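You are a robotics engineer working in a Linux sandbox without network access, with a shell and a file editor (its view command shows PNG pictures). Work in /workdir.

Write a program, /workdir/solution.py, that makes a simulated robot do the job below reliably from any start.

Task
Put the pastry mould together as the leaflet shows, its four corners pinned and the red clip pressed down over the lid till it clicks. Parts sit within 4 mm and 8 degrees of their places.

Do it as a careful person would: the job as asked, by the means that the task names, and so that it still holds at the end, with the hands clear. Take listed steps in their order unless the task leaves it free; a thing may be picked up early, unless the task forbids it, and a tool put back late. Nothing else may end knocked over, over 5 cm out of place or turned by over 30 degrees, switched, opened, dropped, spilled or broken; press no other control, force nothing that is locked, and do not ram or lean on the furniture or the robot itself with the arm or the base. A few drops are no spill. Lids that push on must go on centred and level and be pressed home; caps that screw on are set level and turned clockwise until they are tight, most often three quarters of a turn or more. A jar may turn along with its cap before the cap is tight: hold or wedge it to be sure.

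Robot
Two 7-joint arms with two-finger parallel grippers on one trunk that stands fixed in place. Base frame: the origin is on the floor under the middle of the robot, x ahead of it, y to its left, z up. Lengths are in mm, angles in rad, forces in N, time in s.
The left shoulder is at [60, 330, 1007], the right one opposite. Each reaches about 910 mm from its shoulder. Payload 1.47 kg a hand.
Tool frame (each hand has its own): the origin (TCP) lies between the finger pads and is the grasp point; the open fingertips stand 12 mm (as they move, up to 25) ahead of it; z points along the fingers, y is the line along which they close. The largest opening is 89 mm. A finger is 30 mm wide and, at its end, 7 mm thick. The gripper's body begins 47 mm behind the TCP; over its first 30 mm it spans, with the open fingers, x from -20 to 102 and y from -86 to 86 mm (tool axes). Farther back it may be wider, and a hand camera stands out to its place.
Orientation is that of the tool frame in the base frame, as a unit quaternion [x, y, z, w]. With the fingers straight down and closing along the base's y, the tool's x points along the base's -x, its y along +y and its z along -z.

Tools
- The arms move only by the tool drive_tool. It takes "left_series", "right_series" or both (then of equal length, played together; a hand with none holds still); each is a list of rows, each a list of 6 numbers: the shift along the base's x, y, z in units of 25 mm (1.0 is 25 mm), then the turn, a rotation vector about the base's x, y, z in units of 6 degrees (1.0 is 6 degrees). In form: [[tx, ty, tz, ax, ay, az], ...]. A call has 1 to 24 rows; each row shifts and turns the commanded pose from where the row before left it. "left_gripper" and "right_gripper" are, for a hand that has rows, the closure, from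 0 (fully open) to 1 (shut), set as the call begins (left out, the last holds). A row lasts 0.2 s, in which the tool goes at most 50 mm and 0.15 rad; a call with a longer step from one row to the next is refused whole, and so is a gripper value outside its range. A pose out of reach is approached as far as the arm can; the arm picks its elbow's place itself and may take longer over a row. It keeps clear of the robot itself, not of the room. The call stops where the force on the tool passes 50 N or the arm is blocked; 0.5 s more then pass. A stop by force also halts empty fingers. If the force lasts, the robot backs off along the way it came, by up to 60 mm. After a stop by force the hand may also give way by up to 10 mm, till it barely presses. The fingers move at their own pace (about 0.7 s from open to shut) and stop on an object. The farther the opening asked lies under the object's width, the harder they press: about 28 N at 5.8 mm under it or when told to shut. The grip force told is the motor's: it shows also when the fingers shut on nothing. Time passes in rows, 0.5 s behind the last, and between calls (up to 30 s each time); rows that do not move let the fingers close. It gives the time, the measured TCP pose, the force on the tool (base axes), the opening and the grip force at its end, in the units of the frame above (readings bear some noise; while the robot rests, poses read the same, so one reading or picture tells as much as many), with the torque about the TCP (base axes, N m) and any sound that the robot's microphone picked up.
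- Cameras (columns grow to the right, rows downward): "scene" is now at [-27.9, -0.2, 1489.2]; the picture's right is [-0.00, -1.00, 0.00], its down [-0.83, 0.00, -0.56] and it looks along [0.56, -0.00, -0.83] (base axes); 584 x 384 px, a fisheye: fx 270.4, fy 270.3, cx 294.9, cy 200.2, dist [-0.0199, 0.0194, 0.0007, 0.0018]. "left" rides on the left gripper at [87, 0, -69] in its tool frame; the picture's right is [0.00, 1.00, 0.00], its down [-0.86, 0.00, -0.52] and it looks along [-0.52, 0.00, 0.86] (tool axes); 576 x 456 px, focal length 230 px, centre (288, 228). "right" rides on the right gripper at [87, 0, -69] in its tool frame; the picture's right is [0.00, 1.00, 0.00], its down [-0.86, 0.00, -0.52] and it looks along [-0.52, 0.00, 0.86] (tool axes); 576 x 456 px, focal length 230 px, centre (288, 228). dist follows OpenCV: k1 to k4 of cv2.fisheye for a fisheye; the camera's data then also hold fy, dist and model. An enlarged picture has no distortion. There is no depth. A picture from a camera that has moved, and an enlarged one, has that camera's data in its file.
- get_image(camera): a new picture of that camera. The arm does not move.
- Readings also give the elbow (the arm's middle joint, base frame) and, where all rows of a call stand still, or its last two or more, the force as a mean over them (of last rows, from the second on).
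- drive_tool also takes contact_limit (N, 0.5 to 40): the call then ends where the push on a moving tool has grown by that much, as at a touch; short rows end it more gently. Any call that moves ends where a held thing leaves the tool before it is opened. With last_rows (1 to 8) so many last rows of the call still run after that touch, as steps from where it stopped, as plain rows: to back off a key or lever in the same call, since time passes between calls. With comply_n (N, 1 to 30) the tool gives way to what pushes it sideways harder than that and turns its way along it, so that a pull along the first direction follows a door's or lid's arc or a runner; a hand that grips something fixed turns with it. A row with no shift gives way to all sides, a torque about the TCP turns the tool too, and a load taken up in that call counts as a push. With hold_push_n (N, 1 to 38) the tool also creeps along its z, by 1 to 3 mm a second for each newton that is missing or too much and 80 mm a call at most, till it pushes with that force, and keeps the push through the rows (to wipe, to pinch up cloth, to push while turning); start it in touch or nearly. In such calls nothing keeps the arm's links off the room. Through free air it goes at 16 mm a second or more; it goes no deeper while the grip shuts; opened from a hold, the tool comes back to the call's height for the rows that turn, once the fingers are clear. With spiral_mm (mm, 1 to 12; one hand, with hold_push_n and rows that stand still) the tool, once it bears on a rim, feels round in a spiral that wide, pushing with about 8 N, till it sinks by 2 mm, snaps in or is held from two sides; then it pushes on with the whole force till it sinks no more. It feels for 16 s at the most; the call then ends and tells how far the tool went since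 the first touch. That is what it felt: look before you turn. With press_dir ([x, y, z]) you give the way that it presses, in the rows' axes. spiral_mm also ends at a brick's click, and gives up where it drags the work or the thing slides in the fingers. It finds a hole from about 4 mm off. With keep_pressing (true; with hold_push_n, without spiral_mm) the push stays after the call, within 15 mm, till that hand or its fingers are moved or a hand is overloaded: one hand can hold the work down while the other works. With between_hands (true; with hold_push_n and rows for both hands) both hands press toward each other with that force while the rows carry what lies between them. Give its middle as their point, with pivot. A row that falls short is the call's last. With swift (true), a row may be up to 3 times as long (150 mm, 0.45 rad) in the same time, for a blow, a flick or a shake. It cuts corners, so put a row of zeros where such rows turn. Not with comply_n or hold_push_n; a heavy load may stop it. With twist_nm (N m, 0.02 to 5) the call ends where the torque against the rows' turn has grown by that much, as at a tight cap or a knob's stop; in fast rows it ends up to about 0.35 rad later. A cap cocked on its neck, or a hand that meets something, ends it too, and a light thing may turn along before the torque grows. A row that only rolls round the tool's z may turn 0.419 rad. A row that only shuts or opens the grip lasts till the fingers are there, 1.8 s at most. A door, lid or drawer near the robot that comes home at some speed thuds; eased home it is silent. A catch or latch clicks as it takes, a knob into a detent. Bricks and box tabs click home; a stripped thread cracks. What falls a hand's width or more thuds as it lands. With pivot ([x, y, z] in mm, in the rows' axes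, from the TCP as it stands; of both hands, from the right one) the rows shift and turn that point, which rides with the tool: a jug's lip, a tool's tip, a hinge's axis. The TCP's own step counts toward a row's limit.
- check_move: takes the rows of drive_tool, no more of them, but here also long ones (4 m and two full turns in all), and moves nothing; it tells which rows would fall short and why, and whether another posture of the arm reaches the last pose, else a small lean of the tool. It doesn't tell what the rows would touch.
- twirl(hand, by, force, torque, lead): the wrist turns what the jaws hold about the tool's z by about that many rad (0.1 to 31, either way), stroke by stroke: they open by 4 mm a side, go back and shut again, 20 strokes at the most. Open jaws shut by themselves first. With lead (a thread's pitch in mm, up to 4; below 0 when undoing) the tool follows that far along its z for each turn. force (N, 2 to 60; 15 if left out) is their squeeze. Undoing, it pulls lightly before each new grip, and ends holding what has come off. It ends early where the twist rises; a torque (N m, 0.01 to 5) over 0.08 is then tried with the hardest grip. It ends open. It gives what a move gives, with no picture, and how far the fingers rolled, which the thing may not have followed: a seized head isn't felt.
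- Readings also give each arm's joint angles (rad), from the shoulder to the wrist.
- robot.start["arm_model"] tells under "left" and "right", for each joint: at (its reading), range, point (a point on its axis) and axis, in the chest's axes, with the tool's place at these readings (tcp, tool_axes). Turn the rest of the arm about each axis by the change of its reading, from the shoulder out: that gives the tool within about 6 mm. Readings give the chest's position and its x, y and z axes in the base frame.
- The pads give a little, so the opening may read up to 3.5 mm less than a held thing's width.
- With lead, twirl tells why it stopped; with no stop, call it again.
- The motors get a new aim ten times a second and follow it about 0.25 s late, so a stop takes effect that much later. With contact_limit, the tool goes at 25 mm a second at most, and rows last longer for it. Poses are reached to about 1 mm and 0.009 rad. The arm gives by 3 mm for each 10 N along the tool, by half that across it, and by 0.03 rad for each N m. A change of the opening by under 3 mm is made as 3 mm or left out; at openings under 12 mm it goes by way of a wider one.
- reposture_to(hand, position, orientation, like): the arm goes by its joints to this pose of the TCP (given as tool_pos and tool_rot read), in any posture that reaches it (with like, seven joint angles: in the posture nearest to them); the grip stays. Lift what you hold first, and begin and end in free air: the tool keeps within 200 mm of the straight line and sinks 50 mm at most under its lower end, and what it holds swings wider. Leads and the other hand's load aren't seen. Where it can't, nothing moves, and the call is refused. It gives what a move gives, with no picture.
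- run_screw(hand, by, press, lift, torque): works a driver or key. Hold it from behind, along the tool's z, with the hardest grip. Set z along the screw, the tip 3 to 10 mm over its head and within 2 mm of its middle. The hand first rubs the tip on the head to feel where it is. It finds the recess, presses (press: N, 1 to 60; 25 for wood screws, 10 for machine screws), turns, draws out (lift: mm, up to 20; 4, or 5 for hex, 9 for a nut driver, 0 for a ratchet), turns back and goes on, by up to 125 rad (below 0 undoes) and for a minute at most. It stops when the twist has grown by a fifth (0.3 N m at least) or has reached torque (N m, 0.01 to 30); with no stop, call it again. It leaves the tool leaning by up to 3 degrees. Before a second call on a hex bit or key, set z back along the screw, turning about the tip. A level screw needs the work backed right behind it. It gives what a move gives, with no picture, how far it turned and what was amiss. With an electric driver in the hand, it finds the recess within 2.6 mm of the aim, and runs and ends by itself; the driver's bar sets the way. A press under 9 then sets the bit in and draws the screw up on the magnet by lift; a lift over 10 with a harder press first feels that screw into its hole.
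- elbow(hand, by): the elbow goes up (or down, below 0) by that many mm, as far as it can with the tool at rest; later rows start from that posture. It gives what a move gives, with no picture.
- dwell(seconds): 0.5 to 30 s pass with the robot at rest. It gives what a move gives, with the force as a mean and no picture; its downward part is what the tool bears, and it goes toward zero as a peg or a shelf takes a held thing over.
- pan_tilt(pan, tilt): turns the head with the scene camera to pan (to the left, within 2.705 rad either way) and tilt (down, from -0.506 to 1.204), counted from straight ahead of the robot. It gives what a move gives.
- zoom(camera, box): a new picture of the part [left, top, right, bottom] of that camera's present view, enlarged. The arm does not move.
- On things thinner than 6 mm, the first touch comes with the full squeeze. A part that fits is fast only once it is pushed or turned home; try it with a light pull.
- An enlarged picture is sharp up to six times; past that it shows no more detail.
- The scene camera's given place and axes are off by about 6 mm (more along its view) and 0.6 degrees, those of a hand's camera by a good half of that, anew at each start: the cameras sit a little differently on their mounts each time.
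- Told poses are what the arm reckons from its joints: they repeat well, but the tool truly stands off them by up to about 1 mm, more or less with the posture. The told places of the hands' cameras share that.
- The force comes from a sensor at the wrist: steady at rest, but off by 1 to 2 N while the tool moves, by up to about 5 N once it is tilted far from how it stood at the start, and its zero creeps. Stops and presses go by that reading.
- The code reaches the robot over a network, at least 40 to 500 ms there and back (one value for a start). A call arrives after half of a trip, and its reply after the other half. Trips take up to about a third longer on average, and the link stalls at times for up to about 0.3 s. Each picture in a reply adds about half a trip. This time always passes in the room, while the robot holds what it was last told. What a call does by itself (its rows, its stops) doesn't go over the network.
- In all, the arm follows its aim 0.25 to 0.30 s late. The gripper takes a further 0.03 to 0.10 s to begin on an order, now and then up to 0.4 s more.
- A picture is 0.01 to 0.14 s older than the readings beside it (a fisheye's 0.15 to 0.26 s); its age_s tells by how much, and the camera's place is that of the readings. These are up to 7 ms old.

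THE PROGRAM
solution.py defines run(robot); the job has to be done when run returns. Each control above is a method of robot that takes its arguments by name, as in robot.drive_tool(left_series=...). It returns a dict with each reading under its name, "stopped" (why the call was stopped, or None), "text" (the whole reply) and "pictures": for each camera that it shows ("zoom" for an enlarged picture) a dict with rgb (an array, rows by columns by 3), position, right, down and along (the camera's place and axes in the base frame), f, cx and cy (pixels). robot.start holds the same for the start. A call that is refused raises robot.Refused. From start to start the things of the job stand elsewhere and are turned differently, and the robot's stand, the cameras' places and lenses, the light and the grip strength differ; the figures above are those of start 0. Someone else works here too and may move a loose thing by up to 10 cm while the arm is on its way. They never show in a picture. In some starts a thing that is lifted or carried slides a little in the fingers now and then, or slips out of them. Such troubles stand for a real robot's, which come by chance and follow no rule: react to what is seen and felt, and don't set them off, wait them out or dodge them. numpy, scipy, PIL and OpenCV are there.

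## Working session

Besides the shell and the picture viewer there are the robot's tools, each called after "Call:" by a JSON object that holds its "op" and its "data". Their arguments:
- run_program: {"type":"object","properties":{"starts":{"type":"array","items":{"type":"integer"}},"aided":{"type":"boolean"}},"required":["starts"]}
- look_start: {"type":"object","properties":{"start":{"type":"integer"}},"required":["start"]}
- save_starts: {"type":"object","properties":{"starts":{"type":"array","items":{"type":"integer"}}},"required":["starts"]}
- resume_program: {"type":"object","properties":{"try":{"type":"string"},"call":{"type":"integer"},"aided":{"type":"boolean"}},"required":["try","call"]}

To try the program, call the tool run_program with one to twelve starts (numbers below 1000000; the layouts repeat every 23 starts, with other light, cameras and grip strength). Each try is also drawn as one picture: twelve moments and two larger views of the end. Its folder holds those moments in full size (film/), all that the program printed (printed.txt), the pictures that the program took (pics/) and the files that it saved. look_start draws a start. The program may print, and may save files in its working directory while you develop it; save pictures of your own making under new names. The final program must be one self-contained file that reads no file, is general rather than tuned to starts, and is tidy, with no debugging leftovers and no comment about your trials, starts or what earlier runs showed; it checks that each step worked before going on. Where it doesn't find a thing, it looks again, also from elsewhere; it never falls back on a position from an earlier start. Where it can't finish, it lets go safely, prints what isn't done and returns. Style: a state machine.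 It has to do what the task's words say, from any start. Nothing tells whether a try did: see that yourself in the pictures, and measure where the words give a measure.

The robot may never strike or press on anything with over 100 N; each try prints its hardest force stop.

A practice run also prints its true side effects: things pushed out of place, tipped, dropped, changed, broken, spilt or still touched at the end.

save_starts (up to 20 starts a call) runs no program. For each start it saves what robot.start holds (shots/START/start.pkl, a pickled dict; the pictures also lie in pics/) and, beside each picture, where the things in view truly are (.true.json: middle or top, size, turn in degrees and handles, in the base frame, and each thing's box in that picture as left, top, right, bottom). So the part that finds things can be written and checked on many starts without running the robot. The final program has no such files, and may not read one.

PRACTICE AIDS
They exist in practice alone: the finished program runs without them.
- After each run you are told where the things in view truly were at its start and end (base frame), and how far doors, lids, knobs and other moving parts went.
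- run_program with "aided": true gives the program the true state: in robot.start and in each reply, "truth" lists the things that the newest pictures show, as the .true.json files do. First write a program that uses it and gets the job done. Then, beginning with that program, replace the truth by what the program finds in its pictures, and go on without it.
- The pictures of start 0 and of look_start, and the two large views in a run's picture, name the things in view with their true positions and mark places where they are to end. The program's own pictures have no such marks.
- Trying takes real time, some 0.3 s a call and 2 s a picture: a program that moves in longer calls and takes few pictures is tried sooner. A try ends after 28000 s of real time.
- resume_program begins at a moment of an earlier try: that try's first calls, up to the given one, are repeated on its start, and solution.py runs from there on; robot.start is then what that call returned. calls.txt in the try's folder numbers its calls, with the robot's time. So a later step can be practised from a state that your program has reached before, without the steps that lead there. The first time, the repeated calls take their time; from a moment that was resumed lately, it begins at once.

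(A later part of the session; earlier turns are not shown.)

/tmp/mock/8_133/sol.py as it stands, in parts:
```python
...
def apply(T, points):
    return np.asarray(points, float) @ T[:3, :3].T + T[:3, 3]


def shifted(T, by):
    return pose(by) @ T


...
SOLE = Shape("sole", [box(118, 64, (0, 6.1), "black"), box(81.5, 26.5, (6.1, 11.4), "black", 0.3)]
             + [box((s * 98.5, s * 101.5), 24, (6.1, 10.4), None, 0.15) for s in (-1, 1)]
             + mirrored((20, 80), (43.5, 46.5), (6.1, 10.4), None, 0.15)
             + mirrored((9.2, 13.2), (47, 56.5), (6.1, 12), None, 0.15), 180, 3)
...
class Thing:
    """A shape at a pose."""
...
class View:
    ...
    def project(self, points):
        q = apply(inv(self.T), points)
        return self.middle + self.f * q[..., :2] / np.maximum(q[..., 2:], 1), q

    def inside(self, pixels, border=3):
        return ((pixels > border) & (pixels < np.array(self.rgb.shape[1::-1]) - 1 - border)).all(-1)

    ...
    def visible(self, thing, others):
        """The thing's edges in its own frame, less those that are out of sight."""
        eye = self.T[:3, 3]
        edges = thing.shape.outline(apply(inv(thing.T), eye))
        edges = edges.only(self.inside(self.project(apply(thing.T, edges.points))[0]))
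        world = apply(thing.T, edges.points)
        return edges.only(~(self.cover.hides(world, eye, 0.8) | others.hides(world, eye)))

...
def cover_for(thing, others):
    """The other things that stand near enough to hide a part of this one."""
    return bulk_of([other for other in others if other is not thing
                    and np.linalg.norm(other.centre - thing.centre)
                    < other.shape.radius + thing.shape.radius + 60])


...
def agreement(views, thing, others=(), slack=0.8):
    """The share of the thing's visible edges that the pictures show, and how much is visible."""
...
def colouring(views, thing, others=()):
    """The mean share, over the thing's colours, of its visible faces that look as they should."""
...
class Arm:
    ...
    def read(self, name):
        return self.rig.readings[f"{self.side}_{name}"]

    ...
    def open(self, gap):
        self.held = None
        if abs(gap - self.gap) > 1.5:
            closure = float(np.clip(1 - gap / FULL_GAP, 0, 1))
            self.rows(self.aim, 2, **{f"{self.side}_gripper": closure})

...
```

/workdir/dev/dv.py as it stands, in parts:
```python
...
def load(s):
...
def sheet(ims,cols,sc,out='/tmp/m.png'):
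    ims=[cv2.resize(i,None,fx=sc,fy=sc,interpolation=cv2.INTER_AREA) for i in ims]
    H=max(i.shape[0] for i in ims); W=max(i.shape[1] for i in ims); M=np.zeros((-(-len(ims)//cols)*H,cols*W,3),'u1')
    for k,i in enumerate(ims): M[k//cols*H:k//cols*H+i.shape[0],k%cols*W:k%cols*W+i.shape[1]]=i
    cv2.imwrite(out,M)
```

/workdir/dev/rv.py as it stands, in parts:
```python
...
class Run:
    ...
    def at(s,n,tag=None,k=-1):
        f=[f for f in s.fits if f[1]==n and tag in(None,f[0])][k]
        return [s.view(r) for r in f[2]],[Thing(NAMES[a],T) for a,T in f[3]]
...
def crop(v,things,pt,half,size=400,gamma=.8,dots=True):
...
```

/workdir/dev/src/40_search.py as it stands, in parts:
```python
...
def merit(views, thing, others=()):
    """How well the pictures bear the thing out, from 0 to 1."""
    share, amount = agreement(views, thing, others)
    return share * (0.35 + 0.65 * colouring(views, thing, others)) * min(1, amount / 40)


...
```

```bash
cd /workdir; cat > /tmp/a.py <<'E'
exec(open('/workdir/dev/dv.py').read()); exec(open('/workdir/dev/rv.py').read())
r=Run('027_start48'); views,things=r.at(436,'gauge')
for v in views: v.mount.error=v.fitted
sole=next(t for t in things if t.shape is SOLE)
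print(sole.centre)
ims=[]
for dx in (0,-3.9):
    s=Thing(SOLE,shifted(sole.T,(dx,0,0))); oth=[t for t in things if t is not sole]
    print(dx,[(agreement([v],s,oth),colouring([v],s,oth)) for v in views], merit(views,s,oth))
    for v in views:
        im=(255*(v.rgb[...,::-1]/255.)**.8).astype('u1').copy()
        pts=v.visible(s,cover_for(s,oth)).points
        for u,w in v.project(apply(s.T,pts))[0]: cv2.circle(im,(int(u*8),int(w*8)),7,(255,0,255),-1,cv2.LINE_AA,3)
        ims.append(im)
print([i.shape for i in ims])
sheet(ims,2,1.2)
E
OMP_NUM_THREADS=1 python3 /tmp/a.py; sed -n 200,250p dev/src/40_search.py
```

```text
[442.54   0.93 745.57]
0 [((np.float64(0.3092327401928033), np.float64(6.3351884150218565)), np.float64(0.875)), ((np.float64(0.7079989404102283), np.float64(124.04416509772375)), np.float64(0.9545454545454546))] 0.6800550660723098
-3.9 [((np.float64(0.34369339448938574), np.float64(6.335235780042836)), np.float64(0.7)), ((np.float64(0.6114993677119503), np.float64(123.02709626657389)), np.float64(0.49137254901960786))] 0.4141905756559799
[(456, 576, 3), (584, 584, 3), (456, 576, 3), (584, 584, 3)]
def sure(shape):
    """The merit from which a new find is believed."""
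    return {CLIP: 0.3, PIN: 0.37, LONG: 0.43, LID: 0.5}.get(shape, 0.38)


def best_fit(views, shape, guesses, others, spread=None):
    """Each guess fitted to the pictures, as (merit, thing), the best first."""
    spread = (FLAT if shape in BOARDS else RESTING) if spread is None else spread
    tried = []
    for T in guesses:
        thing = Thing(shape, T)
        fit(views, [thing], SETTLE, [spread], others)
        tried.append((merit(views, thing, others), thing))
    return sorted(tried, key=lambda entry: -entry[0])


def refit(views, thing, moves, others, spread):
    """Fit the thing where it is thought to be, or after one of the moves if that is clearly better."""
    worth, fitted = best_fit(views, thing.shape, [thing.T], others, spread)[0]
    rival, moved = best_fit(views, thing.shape, scan(views, thing, moves, others), others, spread)[0]
    doubt = 0.04 + 4 / (agreement(views, moved, others)[1] + 1)
    if rival > max(worth + doubt, enough(thing.shape)):
        worth, fitted = rival, moved
    thing.T = fitted.T
    return worth


def settle(views, thing, others, table):
    """A thing that seems to rest nearly flat is taken to rest flat, unless something gainsays it."""
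    def distance(T):
        return abs(apply(T, thing.shape.centre)[2] - thing.centre[2]) / 5 + apart(T, thing.T)[1] / 10

    T = min((squared(thing, rest, table) for rest in rests(thing.shape)), key=distance)
    if thing.shape not in BOARDS and distance(T) < 1.3 + (thing.shape is SOLE):
        worth, flat = best_fit(views, thing.shape, [T], others, SQUARE)[0]
        bases = bulk_of([other for other in others if other.shape in BASES], 1)
        if (worth > (0.6 if thing.shape is PIN else 0.82) * merit(views, thing, others)
                and bases.distance(flat.skin).min() > -2.5):
            thing.T = flat.T
    if not thing.shape.symmetry:
        thing.T = levelled(thing.T, np.eye(4))


def same(one, two):
    """Whether two things of a shape are one and the same."""
    return np.median(distances(one.skin, [two])) < 2


def clashes(thing, others, table):
    """Whether the thing would stick in the worktop or take up another thing's room."""
    skin = thing.skin
```

View /tmp/m.png

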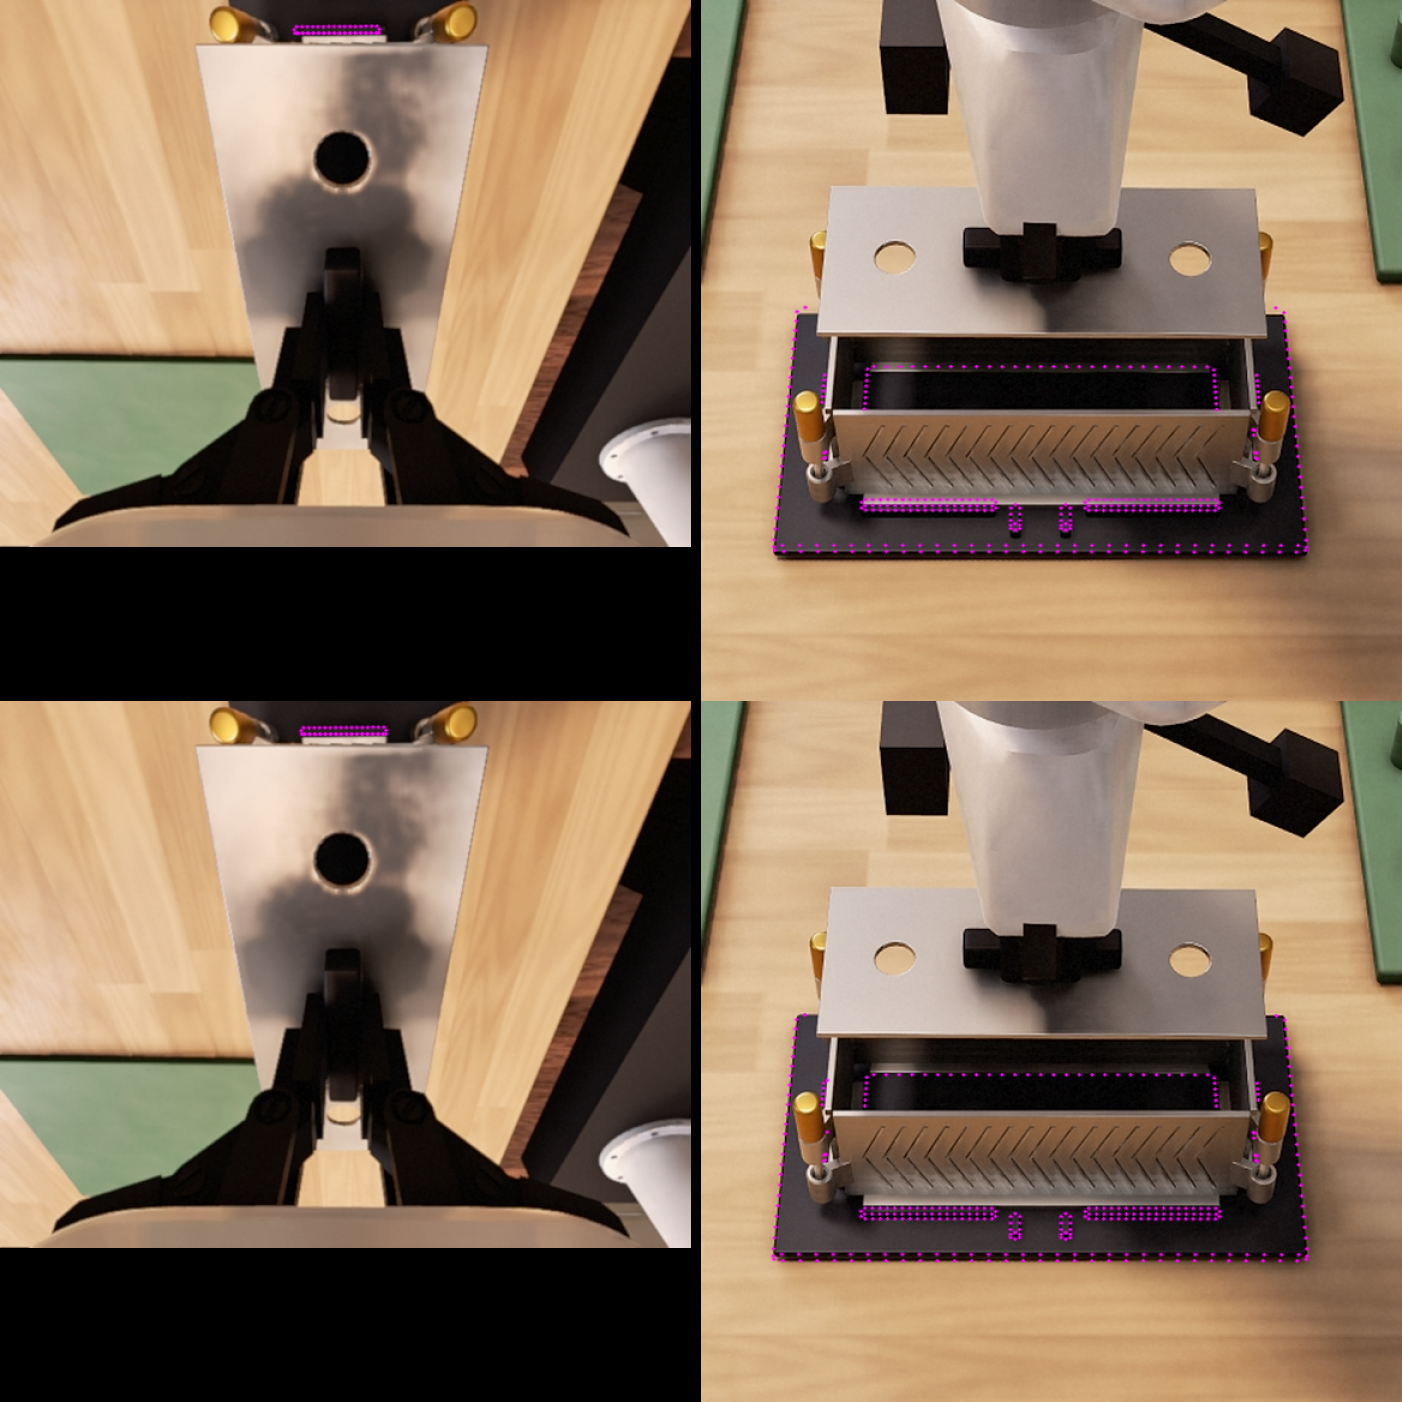

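```bash
cd /workdir; sed -n 1,308p dev/src/20_shapes.py | grep -n "def patches" -A32; grep -n "COLOURS\|^SOLE" -A0 dev/src/20_shapes.py; grep -n "^SOLE" -B8 -A14 dev/src/20_shapes.py
```

```text
178:    def patches(self, eye, up):
179-        """Points and colours of the faces that show from the eye; steel mirrors unless it faces up."""
180-        points, normals = self.faces[:, 0], self.faces[:, 1]
181-        keep = (normals * unit(eye - points)).sum(1) > 0.4
182-        keep &= (self.paint != COLOURS.index("steel")) | (normals @ up > 0.7)
183-        keep[keep] = ~self.bulk.hides(points[keep], eye)
184-        return points[keep], self.paint[keep]
185-
186-
187-def wall_shape(name, half, foot, knuckle):
188-    """x runs along the wall and y toward its ribbed side, which faces out of the mould."""
189-    solids = [box(half, 1.5, (2.5, 70), "steel"), box(foot, 7, (0, 3), "steel", 0.7)]
190-    for side in (-1, 1):
191-        centre = (side * (half + 8.5), 6.5)
192-        solids.append(cone(*centre, knuckle, (5.75, 5.75), "steel", bores=((1, 3.3), (-1, 3.3))))
193-        web = pose((*centre, 0)) @ turn(Z, 90 - side * 63)
194-        solids.append(box((-14, -4), 1.5, (knuckle[0] + 1, knuckle[1] - 1), None, 0, web))
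195-    return Shape(name, solids)
196-
197-
198-def mirrored(x, y, z, colour, trust):
199-    return [box(np.multiply(x, s), np.multiply(y, t), z, colour, trust)
200-            for s in (-1, 1) for t in (-1, 1)]
201-
202-
203-WORKTOP, FLOOR, WALL_HEIGHT, BOARD_HEIGHT = 740.0, 7, 70, 12
204-LONG = wall_shape("long wall", 88, 80, (14.5, 31.5))
205-SHORT = wall_shape("short wall", 33, 24, (48.7, 66))
206-SOLE = Shape("sole", [box(118, 64, (0, 6.1), "black"), box(81.5, 26.5, (6.1, 11.4), "black", 0.3)]
207-             + [box((s * 98.5, s * 101.5), 24, (6.1, 10.4), None, 0.15) for s in (-1, 1)]
208-             + mirrored((20, 80), (43.5, 46.5), (6.1, 10.4), None, 0.15)
209-             + mirrored((9.2, 13.2), (47, 56.5), (6.1, 12), None, 0.15), 180, 3)
210-LID = Shape("lid", [box(89, 37, (6.3, 9), "steel"), box(31.7, 5.4, (9, 23), "black")]
3:COLOURS = ("wood", "green", "red", "gold", "black", "steel", "white")
--
12:        self.inner = COLOURS.index(colour) if colour in ("green", "red", "black") and trust == 1 else -1
--
158:        self.paint = np.repeat([COLOURS.index(solid.colour) for solid in painted],
--
182:        keep &= (self.paint != COLOURS.index("steel")) | (normals @ up > 0.7)
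--
206:SOLE = Shape("sole", [box(118, 64, (0, 6.1), "black"), box(81.5, 26.5, (6.1, 11.4), "black", 0.3)]
198-def mirrored(x, y, z, colour, trust):
199-    return [box(np.multiply(x, s), np.multiply(y, t), z, colour, trust)
200-            for s in (-1, 1) for t in (-1, 1)]
201-
202-
203-WORKTOP, FLOOR, WALL_HEIGHT, BOARD_HEIGHT = 740.0, 7, 70, 12
204-LONG = wall_shape("long wall", 88, 80, (14.5, 31.5))
205-SHORT = wall_shape("short wall", 33, 24, (48.7, 66))
206:SOLE = Shape("sole", [box(118, 64, (0, 6.1), "black"), box(81.5, 26.5, (6.1, 11.4), "black", 0.3)]
207-             + [box((s * 98.5, s * 101.5), 24, (6.1, 10.4), None, 0.15) for s in (-1, 1)]
208-             + mirrored((20, 80), (43.5, 46.5), (6.1, 10.4), None, 0.15)
209-             + mirrored((9.2, 13.2), (47, 56.5), (6.1, 12), None, 0.15), 180, 3)
210-LID = Shape("lid", [box(89, 37, (6.3, 9), "steel"), box(31.7, 5.4, (9, 23), "black")]
211-            + [box(86.5, (s * 29.5, s * 31.7), (0, 6.3), None, 0.3) for s in (-1, 1)]
212-            + [box((s * 84.3, s * 86.5), 29.5, (0, 6.3), None, 0.3) for s in (-1, 1)], 180,
213-            marks=[cone(s * 60, 0, (6.3, 9), (8.2, 8.2), trust=0.7) for s in (-1, 1)])
214-CLIP = Shape("clip", [box(8, 52.5, (87.5, 90.5), "red"), box(7, 13.8, (90.5, 106.5), "black")]
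215-             + [box(8, (s * 49.5, s * 52.5), (0, 87.5), "red") for s in (-1, 1)], 180)
216-PIN = Shape("pin", [cone(0, 0, (56.2, 79.6), (5.35, 5.35), "gold"), cone(0, 0, (2.5, 56.2), (2, 2)),
217-                    cone(0, 0, (0, 2.5), (0.6, 2), trust=0.3)], 0, 1.5)
218-CHIMNEY = Shape("chimney", [cone(0, 0, (14, 36), (12, 13.5), "white", bores=((1, 10.4),)),
219-                            cone(0, 0, (2.5, 14), (7.3, 7.3), "white", 0.7),
220-                            cone(0, 0, (0, 2.5), (5.5, 7.3), None, 0.5, ((-1, 4),))], 0, 1.5)
```

```bash
cd /workdir; grep -n "chimney\|TROUBLE\|heard\|STOP" runs/027_start48/log.txt | cut -c1-200 | awk 'NR<=95'
```

```text
30:  found chimney [ 771.  -174.9  770. ] yaw -0.0 tilt 0.0 0.57
31:  found chimney [ 569.6 -260.1  770. ] yaw -0.0 tilt 0.0 0.58
82:  confirm chimney [ 570.1 -260.4  770. ] yaw 0.0 tilt 0.0 moved 0.5 0.0 0.59 0.6445058614960555
104:     #93 188s drive l n11  [521.6, -1.3, 798.0] F [0.1, 0.3, -0.3] gap 0.0 STOP stopped in row 7 (left hand): the held thing left the tool; the commanded pose is now the measured one
105:!! TROUBLE the sole slipped out of the left hand
209:     #194 350s drive l n21  [402.0, 173.5, 894.5] F [0.4, 0.2, 0.1] gap 0.0 STOP stopped in row 7 (left hand): the held thing left the tool; the commanded pose is now the measured one
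210:!! TROUBLE the long wall slipped out of the left hand
415:!! TROUBLE the mould seems to have been disturbed
425:  confirm chimney [ 570.5 -259.9  769.6] yaw 0.0 tilt 0.0 moved 0.7 0.0 0.56 0.5631735880125346
489:!! TROUBLE the pin has left its place
514:  confirm chimney [ 570.1 -259.8  769.6] yaw 0.0 tilt 0.0 moved 0.5 0.0 0.61 0.6059022377145135
551:!! TROUBLE the pin has left its place
576:  confirm chimney [ 570.2 -259.6  769.6] yaw 0.0 tilt 0.0 moved 0.2 0.0 0.65 0.6312712500830236
643:!! TROUBLE the short wall has left its place
666:  confirm chimney [ 570.1 -259.7  769.6] yaw 0.0 tilt 0.0 moved 0.2 0.0 0.6 0.6044996353630625
751:!! TROUBLE the lid does not go into its place
774:  confirm chimney [ 570.1 -259.7  769.6] yaw 0.0 tilt 0.0 moved 0.0 0.0 0.62 0.6164289147527452
869:!! TROUBLE the lid does not go into its place
892:  confirm chimney [ 570.2 -259.7  769.6] yaw 0.0 tilt 0.0 moved 0.2 0.0 0.64 0.6200841345813404
946:!! TROUBLE the pin has left its place
981:  confirm chimney [ 569.9 -259.9  769.6] yaw 0.0 tilt 0.0 moved 0.4 0.0 0.6 0.5965500391307452
999:     #791 1518s drive r n10  [439.6, -192.5, 894.4] F [0.6, -0.9, 0.1] gap 0.0 STOP stopped in row 4 (right hand): the held thing left the tool; the commanded pose is now the measured one
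1000:!! TROUBLE the lid slipped out of the right hand
1009:  confirm chimney [ 570.4 -259.8  769.6] yaw 0.0 tilt 0.0 moved 0.5 0.0 0.65 0.6569494236169475
1077:     #858 1658s drive r n8 {'hold_push_n': 38} [440.2, 5.0, 863.4] F [-10.8, -6.9, 37.3] gap 28.1  | heard: snap
1085:  plan chimney [ 570.4 -259.8  769.6] yaw 0.0 tilt 0.0 right w 26.5 gap 46.5 skew 0 feel False lean 0 cost 0.0 aside False 0.3s
1086:== approach #863 chimney
1089:  confirm chimney [ 569.7 -259.6  771.7] yaw 0.0 tilt 0.5 moved 2.3 0.5 0.51 0.6428892688035144
1090:== grasp #867 chimney
1096:== carry #872 chimney
1097:== insert #872 chimney
1116:  height chimney [ 0.1 -0.8  2. ]
1117:== release #894 chimney
1122:!! TROUBLE the mould seems to have been disturbed
1124:== recover #898 chimney
1125:== seek #898 chimney
1138:== choose #916 chimney
1139:  plan chimney [ 771.  -174.9  770. ] yaw -0.0 tilt 0.0 right w 26.5 gap 46.5 skew 0 feel False lean 18 cost 2.2 aside False 0.5s
1140:== approach #916 chimney
1144:  confirm chimney [ 771.  -174.9  770. ] yaw -0.0 tilt 0.0 moved 0.0 0.0 0.08 0
1145:!! TROUBLE the chimney is not where it was
1146:== recover #921 chimney
1148:== seek #922 chimney
1160:  found chimney [ 676.2 -215.2  763.8] yaw 20.5 tilt 86.0 0.50
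1162:== choose #940 chimney
1163:!! TROUBLE no hand can take the chimney
1164:== recover #940 chimney
1165:== seek #940 chimney
1170:  confirm chimney [ 676.9 -214.9  763.9] yaw 20.2 tilt 86.0 moved 0.7 0.3 0.52 0.6019995586000557
1172:== choose #948 chimney
1173:!! TROUBLE no hand can take the chimney
1174:== recover #948 chimney
1175:== seek #948 chimney
1182:  confirm chimney [ 677.1 -215.   763.8] yaw 20.4 tilt 86.0 moved 0.3 0.2 0.55 0.595109570964096
1184:== choose #958 chimney
1185:!! TROUBLE no hand can take the chimney
1186:== recover #958 chimney
1187:== seek #958 chimney
1194:  confirm chimney [ 677.  -214.9  763.9] yaw 20.1 tilt 86.0 moved 0.3 0.3 0.52 0.5880901478292905
1196:== choose #967 chimney
1197:!! TROUBLE no hand can take the chimney
1198:== recover #967 chimney
1199:== seek #967 chimney
1207:  confirm chimney [ 676.9 -215.   763.8] yaw 20.5 tilt 86.0 moved 0.2 0.4 0.52 0.6021852364623568
1209:== choose #977 chimney
1210:!! TROUBLE no hand can take the chimney
1211:== recover #977 chimney
1212:== seek #977 chimney
1218:  confirm chimney [ 676.9 -215.   763.8] yaw 20.1 tilt 86.0 moved 0.1 0.4 0.56 0.5935387140464681
1220:== choose #986 chimney
1221:!! TROUBLE no hand can take the chimney
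1222:== recover #986 chimney
1223:== seek #986 chimney
1230:  confirm chimney [ 676.8 -215.   763.9] yaw 20.0 tilt 86.0 moved 0.2 0.1 0.52 0.5766781503761729
1232:== choose #995 chimney
1233:!! TROUBLE no hand can take the chimney
1234:== recover #995 chimney
1235:== seek #995 chimney
1241:  confirm chimney [ 677.  -214.9  763.9] yaw 20.2 tilt 86.0 moved 0.3 0.1 0.55 0.5945091216909119
1243:== choose #1004 chimney
1244:!! TROUBLE no hand can take the chimney
1245:== recover #1004 chimney
1246:== seek #1004 chimney
1252:  confirm chimney [ 677.  -215.   763.8] yaw 20.3 tilt 86.0 moved 0.2 0.1 0.56 0.5985724969436493
1254:== choose #1013 chimney
1255:!! TROUBLE no hand can take the chimney
1256:== recover #1013 chimney
1257:== seek #1013 chimney
1263:  confirm chimney [ 676.9 -214.9  763.9] yaw 20.1 tilt 86.0 moved 0.2 0.1 0.53 0.5986601545076422
1265:== choose #1022 chimney
1266:!! TROUBLE no hand can take the chimney
1267:== recover #1022 chimney
1268:== seek #1022 chimney
1275:  confirm chimney [ 677.1 -214.8  763.9] yaw 20.1 tilt 86.0 moved 0.2 0.0 0.54 0.6037444954136724
1277:== choose #1032 chimney
```

```bash
cd /workdir; sed -n 1,40p runs/027_start48/log.txt | cut -c1-170; ls runs/027_start48; cat runs/027_start48/printed.txt | head -30; python3 - <<'E'
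import pickle
d=pickle.load(open('/workdir/runs/027_start48/truth.pkl','rb'))
for n,(tr,lo,hi,old) in d.items():
    print(n,[(t['centre'],t['tilt']) for t in tr if 'chimney' in t['name']])
E
```

```text
     #1 3s repos l n0  [249.7, 639.8, 1049.6] F [0.1, 0.2, -0.1] gap 88.8 
     #2 7s repos r n0  [250.0, -639.9, 1050.1] F [0.3, -0.1, 0.3] gap 88.8 
== survey #4 
     #8 12s repos l n0  [467.0, 625.3, 1072.1] F [-0.1, -0.1, -0.1] gap 88.8 
     #10 17s repos l n0  [466.0, 315.0, 1072.4] F [0.3, -0.2, 0.0] gap 88.8 
     #12 21s repos l n0  [466.9, 265.0, 1072.4] F [0.2, 0.2, -0.1] gap 88.8 
     #14 24s repos l n0  [621.2, 199.8, 1059.9] F [0.2, -0.8, 0.1] gap 88.8 
     #16 26s repos l n0  [621.1, 380.5, 1061.1] F [0.1, -0.7, 0.1] gap 88.8 
     #18 28s repos l n0  [620.9, 559.6, 1060.3] F [0.5, -0.5, 0.2] gap 88.8 
     #20 30s repos l n0  [249.4, 639.5, 1050.0] F [0.1, 0.0, -0.1] gap 88.8 
     #21 34s repos r n0  [466.9, -233.6, 1073.3] F [0.1, -0.4, -0.4] gap 88.8 
     #23 38s repos r n0  [465.2, -115.7, 1073.6] F [0.7, -0.6, -0.1] gap 88.8 
     #25 40s repos r n0  [620.2, -49.3, 1061.8] F [0.1, -0.4, -0.5] gap 88.8 
     #27 42s repos r n0  [619.5, -299.8, 1061.8] F [0.7, -0.4, 0.0] gap 88.8 
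     #29 45s repos r n0  [248.6, -640.2, 1049.3] F [0.2, 0.1, -0.4] gap 88.8 
     #30 46s drive r n1  [251.5, -640.2, 1051.4] F [0.2, -0.3, 0.1] gap 88.8 
  confirm sole [639.7  -4.4 746. ] yaw 89.9 tilt 0.1 moved 0.0 0.1 0.55 0.5460762472090163
  confirm lid board [ 659.4 -295.3  762. ] yaw -90.0 tilt 0.0 moved 0.1 0.0 0.42 0.32 0.42053608929359165
  confirm wall board [658.5 295.8 745.5] yaw 88.8 tilt 0.0 moved 0.0 0.0 0.46 0.4558379018503809
  found lid [ 747.9 -295.3  763.5] yaw 90.1 tilt 0.0 0.67
  found clip [ 604.7 -380.5  805.2] yaw 90.0 tilt 0.0 0.49
  found long wall [648.6 400.  787. ] yaw -75.9 tilt 0.0 0.64
  found long wall [756.4 294.1 787. ] yaw -91.3 tilt 0.0 0.62
  found short wall [622.9 218.7 787. ] yaw -48.5 tilt 0.0 0.65
  found short wall [729.2 100.2 752. ] yaw -173.5 tilt 82.6 0.58
  found pin [ 665.2 -242.6  791.8] yaw -0.0 tilt 0.0 0.53
  found pin [ 665.1 -333.   791.8] yaw -0.0 tilt 0.0 0.49
  found pin [ 664.9 -287.9  791.8] yaw 0.0 tilt 0.0 0.53
  found pin [ 665.  -197.7  791.8] yaw 0.0 tilt 0.0 0.49
  found chimney [ 771.  -174.9  770. ] yaw -0.0 tilt 0.0 0.57
  found chimney [ 569.6 -260.1  770. ] yaw -0.0 tilt 0.0 0.58
  stock 24s
  table 740.0 [-0.1 -4.8  4.9  4.1  3.3 -2.5] [-0.3  0.9  2.2 -2.7 -1.4 -0.4] [ 2.4  1.1 -5.8 -0.4 -1.1  0.3] sole [639.7  -4.4 746. ] yaw 89.9 tilt 0.1
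== choose #30 
== prepare #30 
  plan short wall [729.2 100.2 752. ] yaw -173.5 tilt 82.6 left w 66 gap 82 skew 0 feel False lean 10 cost 4.9 aside True 2.2s
== approach #30 short wall
     #31 79s repos l n0  [736.9, 117.5, 899.5] F [0.4, 0.1, 0.1] gap 88.8 
     #32 80s drive l n1  [736.4, 119.8, 901.0] F [0.4, -0.1, 0.0] gap 88.8 
     #34 86s repos l n0  [727.5, 80.6, 900.6] F [-0.1, -0.1, -0.4] gap 88.8 
calls.txt
film
film.png
fits.pkl
log.txt
pics
printed.txt
solution.py
st
truth.pkl
Looking again: the sole slipped out of the left hand.
Looking again: the long wall slipped out of the left hand.
Looking again: the mould seems to have been disturbed.
Looking again: the pin has left its place.
Looking again: the pin has left its place.
Looking again: the short wall has left its place.
Looking again: the lid does not go into its place.
Looking again: the lid does not go into its place.
Looking again: the pin has left its place.
Looking again: the lid slipped out of the right hand.
Looking again: the mould seems to have been disturbed.
Looking again: the chimney is not where it was.
Looking again: no hand can take the chimney.
Looking again: no hand can take the chimney.
Looking again: no hand can take the chimney.
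Looking again: no hand can take the chimney.
Looking again: no hand can take the chimney.
Looking again: no hand can take the chimney.
Looking again: no hand can take the chimney.
Looking again: no hand can take the chimney.
Looking again: no hand can take the chimney.
Looking again: no hand can take the chimney.
Looking again: no hand can take the chimney.
Looking again: no hand can take the chimney.
Looking again: no hand can take the chimney.
Not done: chimney
30 [([771.0, -175.0, 770.0], 0), ([570.0, -260.0, 770.0], 0)]
76 [([771.0, -175.0, 770.0], 0), ([570.0, -260.0, 770.0], 0)]
104 [([771.0, -175.0, 770.0], 0), ([570.0, -260.0, 770.0], 0)]
205 [([771.0, -175.0, 770.0], 0), ([570.0, -260.0, 770.0], 0)]
393 [([771.0, -175.0, 770.0], 0), ([570.0, -260.0, 770.0], 0)]
457 [([771.0, -175.0, 770.0], 0), ([570.0, -260.0, 770.0], 0)]
499 [([771.0, -175.0, 770.0], 0), ([570.0, -260.0, 770.0], 0)]
559 [([771.0, -175.0, 770.0], 0), ([570.0, -260.0, 770.0], 0)]
638 [([771.0, -175.0, 770.0], 0), ([570.0, -260.0, 770.0], 0)]
720 [([771.0, -175.0, 770.0], 0), ([570.0, -260.0, 770.0], 0)]
779 [([771.0, -175.0, 770.0], 0), ([570.0, -260.0, 770.0], 0)]
801 [([771.0, -175.0, 770.0], 0), ([570.0, -260.0, 770.0], 0)]
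916 [([771.0, -175.0, 770.0], 0), ([441.0, -60.0, 824.0], 0)]
940 [([677.0, -215.0, 764.0], 86), ([441.0, -60.0, 824.0], 0)]
948 [([677.0, -215.0, 764.0], 86), ([441.0, -60.0, 824.0], 0)]
958 [([677.0, -215.0, 764.0], 86), ([441.0, -60.0, 824.0], 0)]
967 [([677.0, -215.0, 764.0], 86), ([441.0, -60.0, 824.0], 0)]
977 [([677.0, -215.0, 764.0], 86), ([441.0, -60.0, 824.0], 0)]
986 [([677.0, -215.0, 764.0], 86), ([441.0, -60.0, 824.0], 0)]
995 [([677.0, -215.0, 764.0], 86), ([441.0, -60.0, 824.0], 0)]
1004 [([677.0, -215.0, 764.0], 86), ([441.0, -60.0, 824.0], 0)]
1013 [([677.0, -215.0, 764.0], 86), ([441.0, -60.0, 824.0], 0)]
1022 [([677.0, -215.0, 764.0], 86), ([441.0, -60.0, 824.0], 0)]
1032 [([677.0, -215.0, 764.0], 86), ([441.0, -60.0, 824.0], 0)]
1041 [([677.0, -215.0, 764.0], 86), ([441.0, -60.0, 824.0], 0)]
1050 [([677.0, -215.0, 764.0], 86), ([441.0, -60.0, 824.0], 0)]
1060 [([677.0, -215.0, 764.0], 86), ([441.0, -60.0, 824.0], 0)]
```

```bash
cd /workdir; cat dev/src/60_plan.py
```

```text
# ---------------------------------------------------------------- grips and plans

class Grip:
    """A way to hold a part.

    T is the tool's pose in the part's frame once it holds. pick is the pose in which it shuts:
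    with a skew, the part turns into line as the fingers close. With feel, the fingertips find
    their depth by touch.
    """

    def __init__(self, tip, closing, approach, width, cost, skew=0, feel=False, spare=(22, 12, 7)):
        at_tip = frame(tip, closing, approach)
        self.T = backed(at_tip, tip_ahead(width))
        pivot = 0 if feel else 10
        self.pick = backed(backed(at_tip, pivot) @ turn(X, skew), tip_ahead(width) - pivot)
        self.width, self.skew, self.feel = width, skew, feel
        self.cost = cost + (abs(skew) / 10) ** 1.3 * 1.5
        self.gaps = [min(width + more, FULL_GAP) for more in spare]


def pinches(corner, closing, down, width, tilts=(0,), skews=(0,), cost=0.0, **options):
    """Grips along down, tilted about the closing line so that no fingertip passes the corner."""
    closing, down = np.array(closing, float), np.array(down, float)
    return [Grip(np.array(corner) - down * 15 * abs(math.sin(tilt * DEG)), sign * closing,
                 spin(closing * tilt * DEG) @ down, width, cost + abs(tilt) / 15, skew, **options)
            for tilt in tilts for skew in skews for sign in (-1, 1)]


def round_grips(width, rows):
    """Grips on a round part: tilt from its axis, then height and depth of a pad's leading corner."""
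    grips = []
    for tilt, height, depth in rows:
        approach = spin(-Y * tilt * DEG) @ -Z
        tip = np.array([depth, 0, height]) - 15 * unit(np.cross(approach, Y)) * np.sign(90 - tilt)
        grips += [Grip(tip, sign * Y, approach, width, tilt / 12, spare=(20, 12, 7)) for sign in (-1, 1)]
    return grips


def wall_grips(shape, offsets):
    """A standing wall is taken by its top edge, a lying one by the flange of its foot or by a knuckle."""
    grips = []
    for x in offsets:
        grips += pinches((x, 0, 45), Y, -Z, 3, (0, 15, -15, 30, -30), (0, 10, -10, 20, -20), abs(x) / 30)
        for side in (-1, 1):
            grips += pinches((x, side * 2.2, 1.5), Z, -side * Y, 3, skews=(0, 10, -10, 18, -18, 26, -26),
                             cost=4 + abs(x) / 20, feel=True, spare=(12,))
    for (x, y, z), side, depth in itertools.product(HOLES[shape], (-1, 1), (3.7, 1.5)):
        grips += pinches((x + np.sign(x) * 9.3, y - side * depth, z), Z, -side * Y, 17.2,
                         (0, np.sign(x) * side * 4.5 * depth), (0, 10, -10), 8 + abs(x) / 20 - depth / 2,
                         spare=(14, 9))
    return grips


GRIPS = {
    SOLE: [grip for x in (0, 15, -15) for grip in
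           pinches((x, 0, 7.5), Y, -Z, 53, (0, 7, -7), cost=abs(x) / 8, feel=True, spare=(13,))],
    LONG: wall_grips(LONG, (0, 25, -25, 50, -50)),
    SHORT: wall_grips(SHORT, (0, 8, -8)) + [
        grip for side in (-1, 1) for depth in (3.5, 2) for grip in
        pinches((0, -side * depth, 22), X, -side * Y, 66, (0, 15, -15, 30, -30), cost=5 - depth / 2,
                spare=(16, 10))],
    PIN: round_grips(11, [(0, 62, 15), (15, 67, 12), (45, 72, 4.3)])
    + pinches((-2.2, 0, 27), Y, -X, 4, cost=5, feel=True, spare=(16, 10))
    + pinches((-3.8, 0, 68), Y, -X, 10.7, cost=3, spare=(16, 10, 6)),
    LID: pinches((0, 0, 11), Y, -Z, 10.8, (0, 12, -12, 24, -24), (0, 12, -12))
    + [grip for x in (-20, 20) for grip in pinches((x, 0, 12), Y, -Z, 10.8, (0, 2 * x), cost=2)]
    + pinches((0, 0, 10.5), X, -Z, 63.4, (0, 12, -12, 22, -22), cost=1, spare=(16, 10))
    + [grip for x in (0, 30, -30, 60, -60) for grip in
       pinches((x, 0, 5.3), Y, Z, 63.6, (0, 15, -15, 30, -30), (0, 8, -8), 4 + abs(x) / 20, spare=(14, 9))
       + pinches((x, 0, 4), Y, -Z, 74, (0, 15, -15, 30, -30), cost=5 + abs(x) / 20, spare=(14, 9))]
    + [grip for side in (-1, 1) for x in (0, 45, -45) for grip in
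       pinches((x, side * 30.6, 5), Y, Z, 2.2, skews=(0, 12, -12), cost=7 + abs(x) / 20, spare=(12, 8))
       + pinches((x, side * 22, 4.5), Z, -side * Y, 9, (0, 20, -20), cost=5 + abs(x) / 20)]
    + [grip for end in (-1, 1) for grip in pinches((end * 72, 0, 4.5), Z, -end * X, 9, (0, 20, -20), cost=8)],
    CLIP: pinches((0, 0, 92), Y, -Z, 27.6, (0, 12, -12))
    + pinches((0, 0, 92), X, -Z, 14, (0, 12, -12), cost=2)
    + [grip for end in (-1, 1) for grip in
       pinches((4, end * 51, 35), Y, X, 3, (0, 20, -20), cost=4)
       + pinches((0, end * 51, 25), Y, Z, 3, (0, 20, -20, 40, -40), cost=4)
       + pinches((0, end * 51, 25), X, Z, 16, (0, 20, -20, 40, -40), cost=4)
       + pinches((0, end * 38, 45), X, -end * Y, 16, (0, 20, -20, 40, -40), cost=4)],
    CHIMNEY: round_grips(26.5, [(0, 21, 15), (18, 28, 12), (42, 35.5, 10.5), (50, 38, 10.5)])
    + pinches((0, 0, 11), Y, Z, 14.6, (0, 20, -20), cost=3) + pinches((6, 0, -4.5), Y, X, 14.6, cost=3)
    + pinches((8, 0, 21), Y, X, 26.5, (0, 20, -20), cost=3, spare=(20, 12, 7))
    + pinches((8, 0, 18), Z, X, 36, cost=5, spare=(16, 9)),
}


def symmetries(shape):
    return [turn(Z, a) for a in range(0, 360, shape.symmetry or 15)]


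def closest(T, shape, to):
    """Of the poses in which the shape looks as it does in T, the one that is turned least from to."""
    return min((T @ symmetry for symmetry in symmetries(shape)), key=lambda option: apart(option, to)[1])


def strain(arm, tools):
    """What each row of tool poses costs the arm; infinite where it cannot pass through them."""
    tools = np.array(tools)
    q, room = arm.chain.postures(tools.reshape(-1, 4, 4))
    q, room = q.reshape(*tools.shape[:2], 7), room.reshape(tools.shape[:2]).min(1)
    smooth = np.abs(q - q[:, :1]).max((1, 2)) < 1.0
    return np.where((room > 0.025) & smooth, 8 * np.maximum(0, 0.3 - room), np.inf)


def lean_of(tool):
    return 180 - tilt_of(tool)


class Pick:
    """How an arm is to take a part that lies as T says."""

    def __init__(self, arm, grip, symmetry, cost):
        self.arm, self.grip, self.symmetry, self.cost = arm, grip, symmetry, cost
        self.gap = grip.gaps[0]

    def tool(self, part):
        return part.T @ self.symmetry @ self.grip.pick


class Planner:
    """Finds grips, places and meetings that are in reach and clear of everything."""

    def __init__(self, rig):
        self.rig = rig
        self.failed = []

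    def covers(self, part):
        """The things that lifting the part would take along."""
        if not part.shape.symmetry and tilt_of(part.T) < 10:
            return []
        lifted = (part.skin + np.arange(4, LIFT, 2.5)[:, None, None] * Z).reshape(-1, 3)
        return [thing for thing in self.rig.things if thing is not part and thing.shape in TIPS
                and (distances(lifted, [thing], 1) < -0.8).sum() > 3]

    def fits(self, tool, gap, part, things, spare, depths=(0, 12, 30, HOVER)):
        """Whether the open hand can come in along its fingers to this pose at the part."""
        firm = [thing for thing in things if thing.shape in BASES or thing is part]
        loose = [thing for thing in things if thing not in firm]
        hand = hand_shape(round(gap))
        for depth in depths:
            points = apply(backed(tool, depth), hand.skin)
            if ((distances(points, loose) - hand.margin).min() < spare
                    or self.rig.leeway(backed(tool, depth), gap, firm) < 0):
                return False
        return True

    def opening(self, pick, part, spare):
        """The widest of the grip's openings with which the part can be taken, or None."""
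        grip, tool, things = pick.grip, pick.tool(part), self.rig.things + self.rig.other(pick.arm).parked
        others = [thing for thing in things if thing is not part]
        if self.rig.leeway(tool, grip.width, others) < 0:
            return None
        if grip.skew:
            points = apply(tool @ inv(grip.T), part.shape.skin)
            bases = [thing for thing in others if thing.shape in BASES]
            if min(distances(points, bases).min(), points[:, 2].min() - self.rig.table) < -3:
                return None
        if grip.feel:
            tool = backed(tool, 3.5)
        return next((gap for gap in grip.gaps if self.fits(tool, gap, part, things, spare)), None)

    def picks(self, part):
        """The ways in which an arm can reach the part, the cheapest first."""
        picks = [Pick(arm, grip, symmetry, grip.cost) for arm in self.rig.arms
                 for grip in GRIPS[part.shape] for symmetry in symmetries(part.shape)
                 if np.linalg.norm(part.centre - arm.chain.shoulder) < 920]
        picks = [pick for pick in picks if lean_of(pick.tool(part)) < 53]
        for arm in self.rig.arms:
            own = [pick for pick in picks if pick.arm is arm]
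            tools = [pick.tool(part) for pick in own]
            rows = [(T, backed(T, HOVER), shifted(T, LIFT * Z)) for T in tools]
            for pick, tool, cost in zip(own, tools, strain(arm, rows) if own else ()):
                failures = sum(np.linalg.norm((tool - T)[:3, 2:] * (60, 1)) < 10 for T in self.failed)
                pick.cost += cost + lean_of(tool) / 30 + 0.4 * abs(tool[0, 0]) + (0, 3, np.inf)[min(failures, 2)]
        return sorted((pick for pick in picks if pick.cost < np.inf), key=lambda pick: pick.cost)

    def place(self, arm, part, hold, width, goals, rise=60):
        """The cheapest (cost, pose) among the goals at which the arm can set the part down, or None."""
        poses = [goal @ symmetry for goal in goals for symmetry in symmetries(part.shape)]
        tools = [T @ inv(hold) for T in poses]
        keep = [k for k, tool in enumerate(tools) if lean_of(tool) < 53]
        if not keep:
            return None
        costs = strain(arm, [(tools[k], shifted(tools[k], rise * Z), backed(tools[k], HOVER)) for k in keep])
        costs += [lean_of(tools[k]) / 15 + abs(tools[k][0, 0]) + max(0, -tools[k][0, 0]) for k in keep]
        if part is arm.held and part.shape is SOLE:
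            costs += [apart(arm.T, tools[k])[1] / 45 for k in keep]
        others = [thing for thing in self.rig.things if thing is not part] + self.rig.other(arm).parked
        for spare in (3, 0.5):
            for index in np.argsort(costs)[:np.isfinite(costs).sum()][:40]:
                tool = tools[keep[index]]
                if (self.rig.leeway(tool, width, others) > -0.5
                        and self.fits(tool, min(width + RELEASE, FULL_GAP), None, others, spare, (0, 15))):
                    return costs[index], poses[keep[index]]
        return None

    def meeting_points(self, part):
        """Points in reach of both hands, low over worktop that is as bare as can be, the best first."""
        rig = self.rig
        points = np.array(list(itertools.product(range(360, 621, 20), range(-320, 321, 20), [rig.table])))
        others = [thing for thing in rig.things if thing is not part and thing.shape not in BOARDS]
        far = np.max([np.linalg.norm((points - arm.chain.shoulder)[:, :2], axis=1) for arm in rig.arms], 0)
        cost = (4 * rig.hazard(points, part) + ramp(rig.worktop.clearance(points, others), 150, 0)
                + ramp(far, 600, 800) + np.linalg.norm(points - part.centre, axis=1) / 600)
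        chosen = []
        for height in (105, 105, 140, 190, 240):
            chosen.append(points[cost.argmin()] + height * Z)
            cost[np.linalg.norm(points - points[cost.argmin()], axis=1) < 70] += 1
        return chosen + [np.array([430, 0, rig.table + 260])]

    def meeting(self, giver, part, hold, width, goals):
        """Where the part can pass to the other hand for its goal: (giver's tool pose, taker's grip)."""
        taker, options = self.rig.other(giver), []
        if part.shape is SOLE:
            return None
        giving = [Thing(hand_shape(round(width + RELEASE)), inv(hold))]
        leaving = [Thing(giving[0].shape, backed(inv(hold), 25))]
        for grip in sorted(GRIPS[part.shape], key=lambda grip: grip.cost):
            if grip.skew or grip.feel or len(options) >= 4:
                continue
            hand = hand_shape(round(grip.gaps[0]))
            apart_by = min(distances(apply(backed(grip.T, depth), hand.skin), giving + leaving).min()
                           for depth in (0, 25, 50))
            if apart_by > 7 and self.place(taker, part, inv(grip.T), grip.width, goals):
                options.append((grip, grip.cost + 3 * max(0, 1 - apart_by / 35)))
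        trials = []
        for (grip, cost), yaw, tip in itertools.product(options, range(0, 360, 20), (0, 20, -20)):
            one, two = inv(hold)[:3, 2], grip.T[:3, 2]
            down = unit(one + two + 0.1 * np.cross(one, grip.T[:3, 1]))
            T = downward((0, 0, 0), yaw) @ turn(X, tip) @ inv(frame(part.shape.centre, one - two, down))
            if giver.sign * (T[:3, :3] @ (two - one))[1] > 0.3 * np.linalg.norm(two - one):
                trials.append((T, grip, cost + abs(tip) / 20))
        others = [thing for thing in self.rig.things if thing is not part]
        for point in self.meeting_points(part) if trials else ():
            gives = [shifted(T, point) @ inv(hold) for T, _, _ in trials]
            takes = [shifted(T, point) @ grip.T for T, grip, _ in trials]
            costs = (strain(giver, [(T, backed(T, HOVER)) for T in gives])
                     + strain(taker, [(T, backed(T, HOVER)) for T in takes]) + [cost for _, _, cost in trials])
            for k in np.argsort(costs)[:np.isfinite(costs).sum()]:
                if self.can_meet(giver, gives[k], takes[k], apply(gives[k] @ hold, part.shape.skin), others):
                    return gives[k], trials[k][1]
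        return None

    def can_meet(self, giver, give, take, load, things):
        """Whether the arms at these tool poses, and the load's points, keep clear of each other and the things."""
        arms = giver, self.rig.other(giver)
        limbs = [arm.limbs(arm.chain.postures([T])[0][0]) for arm, T in zip(arms, (give, take))]
        skins = [np.concatenate([limb.skin for limb in pair]) for pair in limbs]
        return (distances(skins[0], limbs[1], 80).min() > 60
                and distances(np.concatenate([*skins, load]), things).min() > 25
                and min(self.rig.leeway(T, FULL_GAP, things) for T in (give, take)) > 25)

    def pick(self, part, onward):
        """The cheapest way to take the part after which onward(pick) gives a cost, or None."""
        picks, known, best = self.picks(part), {}, None
        for spare, penalty in ((4, 0), (1.2, 3)):
            for pick in picks:
                if best and pick.cost + penalty >= best[0] - 0.5:
                    break
                key = (pick.arm.side, pick.grip.T.tobytes())
                if known.get(key, 0) is None:
                    continue
                gap = self.opening(pick, part, spare)
                if gap is None:
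                    continue
                if key not in known:
                    known[key] = onward(pick)
                if known[key] is not None:
                    cost = pick.cost + penalty + known[key] + (pick.grip.gaps[0] - gap) / 8
                    if not best or cost < best[0]:
                        best = cost, pick, gap
        if not best:
            return None
        best[1].gap = best[2]
        return best[1]
```

```bash
cd /workdir; sed -n 1124,1162p runs/027_start48/log.txt | cut -c1-200; cat > /tmp/a.py <<'E'
exec(open('/workdir/dev/dv.py').read()); exec(open('/workdir/dev/rv.py').read())
r=Run('027_start48')
ims=[]
for n,tag in((921,'confirm'),(940,'stock')):
    views,things=r.at(n,tag)
    for v in views:
        v.mount.error=v.fitted
        if v.inside(v.project(np.array([700,-200,765.]))[0]): ims.append(crop(v,[],(700,-200,765),130,420))
sheet(ims[:8],4,0.85)
E
OMP_NUM_THREADS=1 python3 /tmp/a.py
```

```text
== recover #898 chimney
== seek #898 chimney
     #899 1743s repos r n0  [249.7, -640.3, 1050.4] F [0.6, -0.9, 0.9] gap 36.3 
     #902 1745s drive r n2  [250.0, -640.1, 1050.0] F [0.5, -0.8, 0.5] gap 88.8 
     #903 1748s repos r n0  [437.5, -51.6, 1022.8] F [0.8, -0.8, 0.7] gap 88.8 
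     #905 1751s repos r n0  [433.2, -60.0, 1022.4] F [0.4, -0.8, 0.3] gap 88.8 
     #907 1754s repos r n0  [440.6, -65.8, 1022.6] F [0.9, -0.8, 0.6] gap 88.8 
  watch pin [396.3 -96.8 796.3] yaw -179.9 tilt 2.6 [ 0.4  0.2 -0. ] [ 3.5  0.7 -0.2] 0.5298118445800296 m 0.68 AMISS
     #909 1767s repos r n0  [439.4, -25.9, 985.9] F [1.0, -0.6, 1.1] gap 88.8 
     #911 1770s repos r n0  [465.2, 1.5, 986.0] F [1.4, -0.4, 0.4] gap 88.8 
     #913 1773s repos r n0  [438.5, 27.2, 986.1] F [1.1, -0.4, 0.8] gap 88.8 
     #915 1776s repos r n0  [249.6, -639.7, 1049.6] F [0.8, -0.5, 0.2] gap 88.8 
  ** WRONG short mould wall [439.0, -92.0, 782.0] -180.0 0 <> short wall [440.1 -92.1 781.3] yaw -179.5 tilt 10.7
  stock 17s
== choose #916 chimney
  plan chimney [ 771.  -174.9  770. ] yaw -0.0 tilt 0.0 right w 26.5 gap 46.5 skew 0 feel False lean 18 cost 2.2 aside False 0.5s
== approach #916 chimney
     #917 1787s drive r n2  [249.6, -639.6, 1050.3] F [0.9, -0.5, 0.9] gap 47.4 
     #918 1790s repos r n0  [762.8, -206.0, 872.5] F [0.7, -0.9, 0.9] gap 47.4 
     #919 1792s drive r n1  [762.8, -205.7, 865.8] F [0.9, -0.6, 0.7] gap 47.4 
  confirm chimney [ 771.  -174.9  770. ] yaw -0.0 tilt 0.0 moved 0.0 0.0 0.08 0
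!! TROUBLE the chimney is not where it was
== recover #921 chimney
     #922 1794s drive r n6  [757.5, -226.4, 932.7] F [1.4, -0.5, 0.6] gap 47.4 
== seek #922 chimney
     #923 1797s repos r n0  [250.6, -639.7, 1050.0] F [0.7, -0.7, 0.4] gap 47.4 
     #926 1800s drive r n2  [250.0, -639.8, 1049.9] F [0.8, -1.2, 0.5] gap 88.4 
     #927 1804s repos r n0  [724.9, -177.6, 1018.4] F [0.5, -1.1, 0.5] gap 88.4 
     #929 1807s repos r n0  [713.5, -182.8, 1015.7] F [0.3, -0.4, 0.1] gap 88.4 
     #931 1810s repos r n0  [716.8, -192.2, 1016.4] F [0.6, -0.9, 0.7] gap 88.4 
  watch pin [395.2 -96.8 796.5] yaw -179.9 tilt 3.1 [-1.1  0.1  0.2] [ 4.4  0.9 -0. ] 0.12812243580660604 m 0.54 AMISS
     #933 1817s repos r n0  [439.5, -25.5, 985.7] F [0.9, -0.8, 1.2] gap 88.4 
     #935 1820s repos r n0  [464.8, 1.6, 985.9] F [1.0, -0.9, 0.8] gap 88.4 
     #937 1822s repos r n0  [438.2, 27.5, 985.7] F [0.9, -1.4, 1.0] gap 88.4 
     #939 1826s repos r n0  [249.4, -639.9, 1050.1] F [0.8, -1.1, 0.6] gap 88.4 
  confirm lid board [ 659.4 -294.9  761.6] yaw -89.9 tilt 0.0 moved 2.0 0.0 0.42 0.3 0.42044805551732806
  found chimney [ 676.2 -215.2  763.8] yaw 20.5 tilt 86.0 0.50
  stock 13s
== choose #940 chimney
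```

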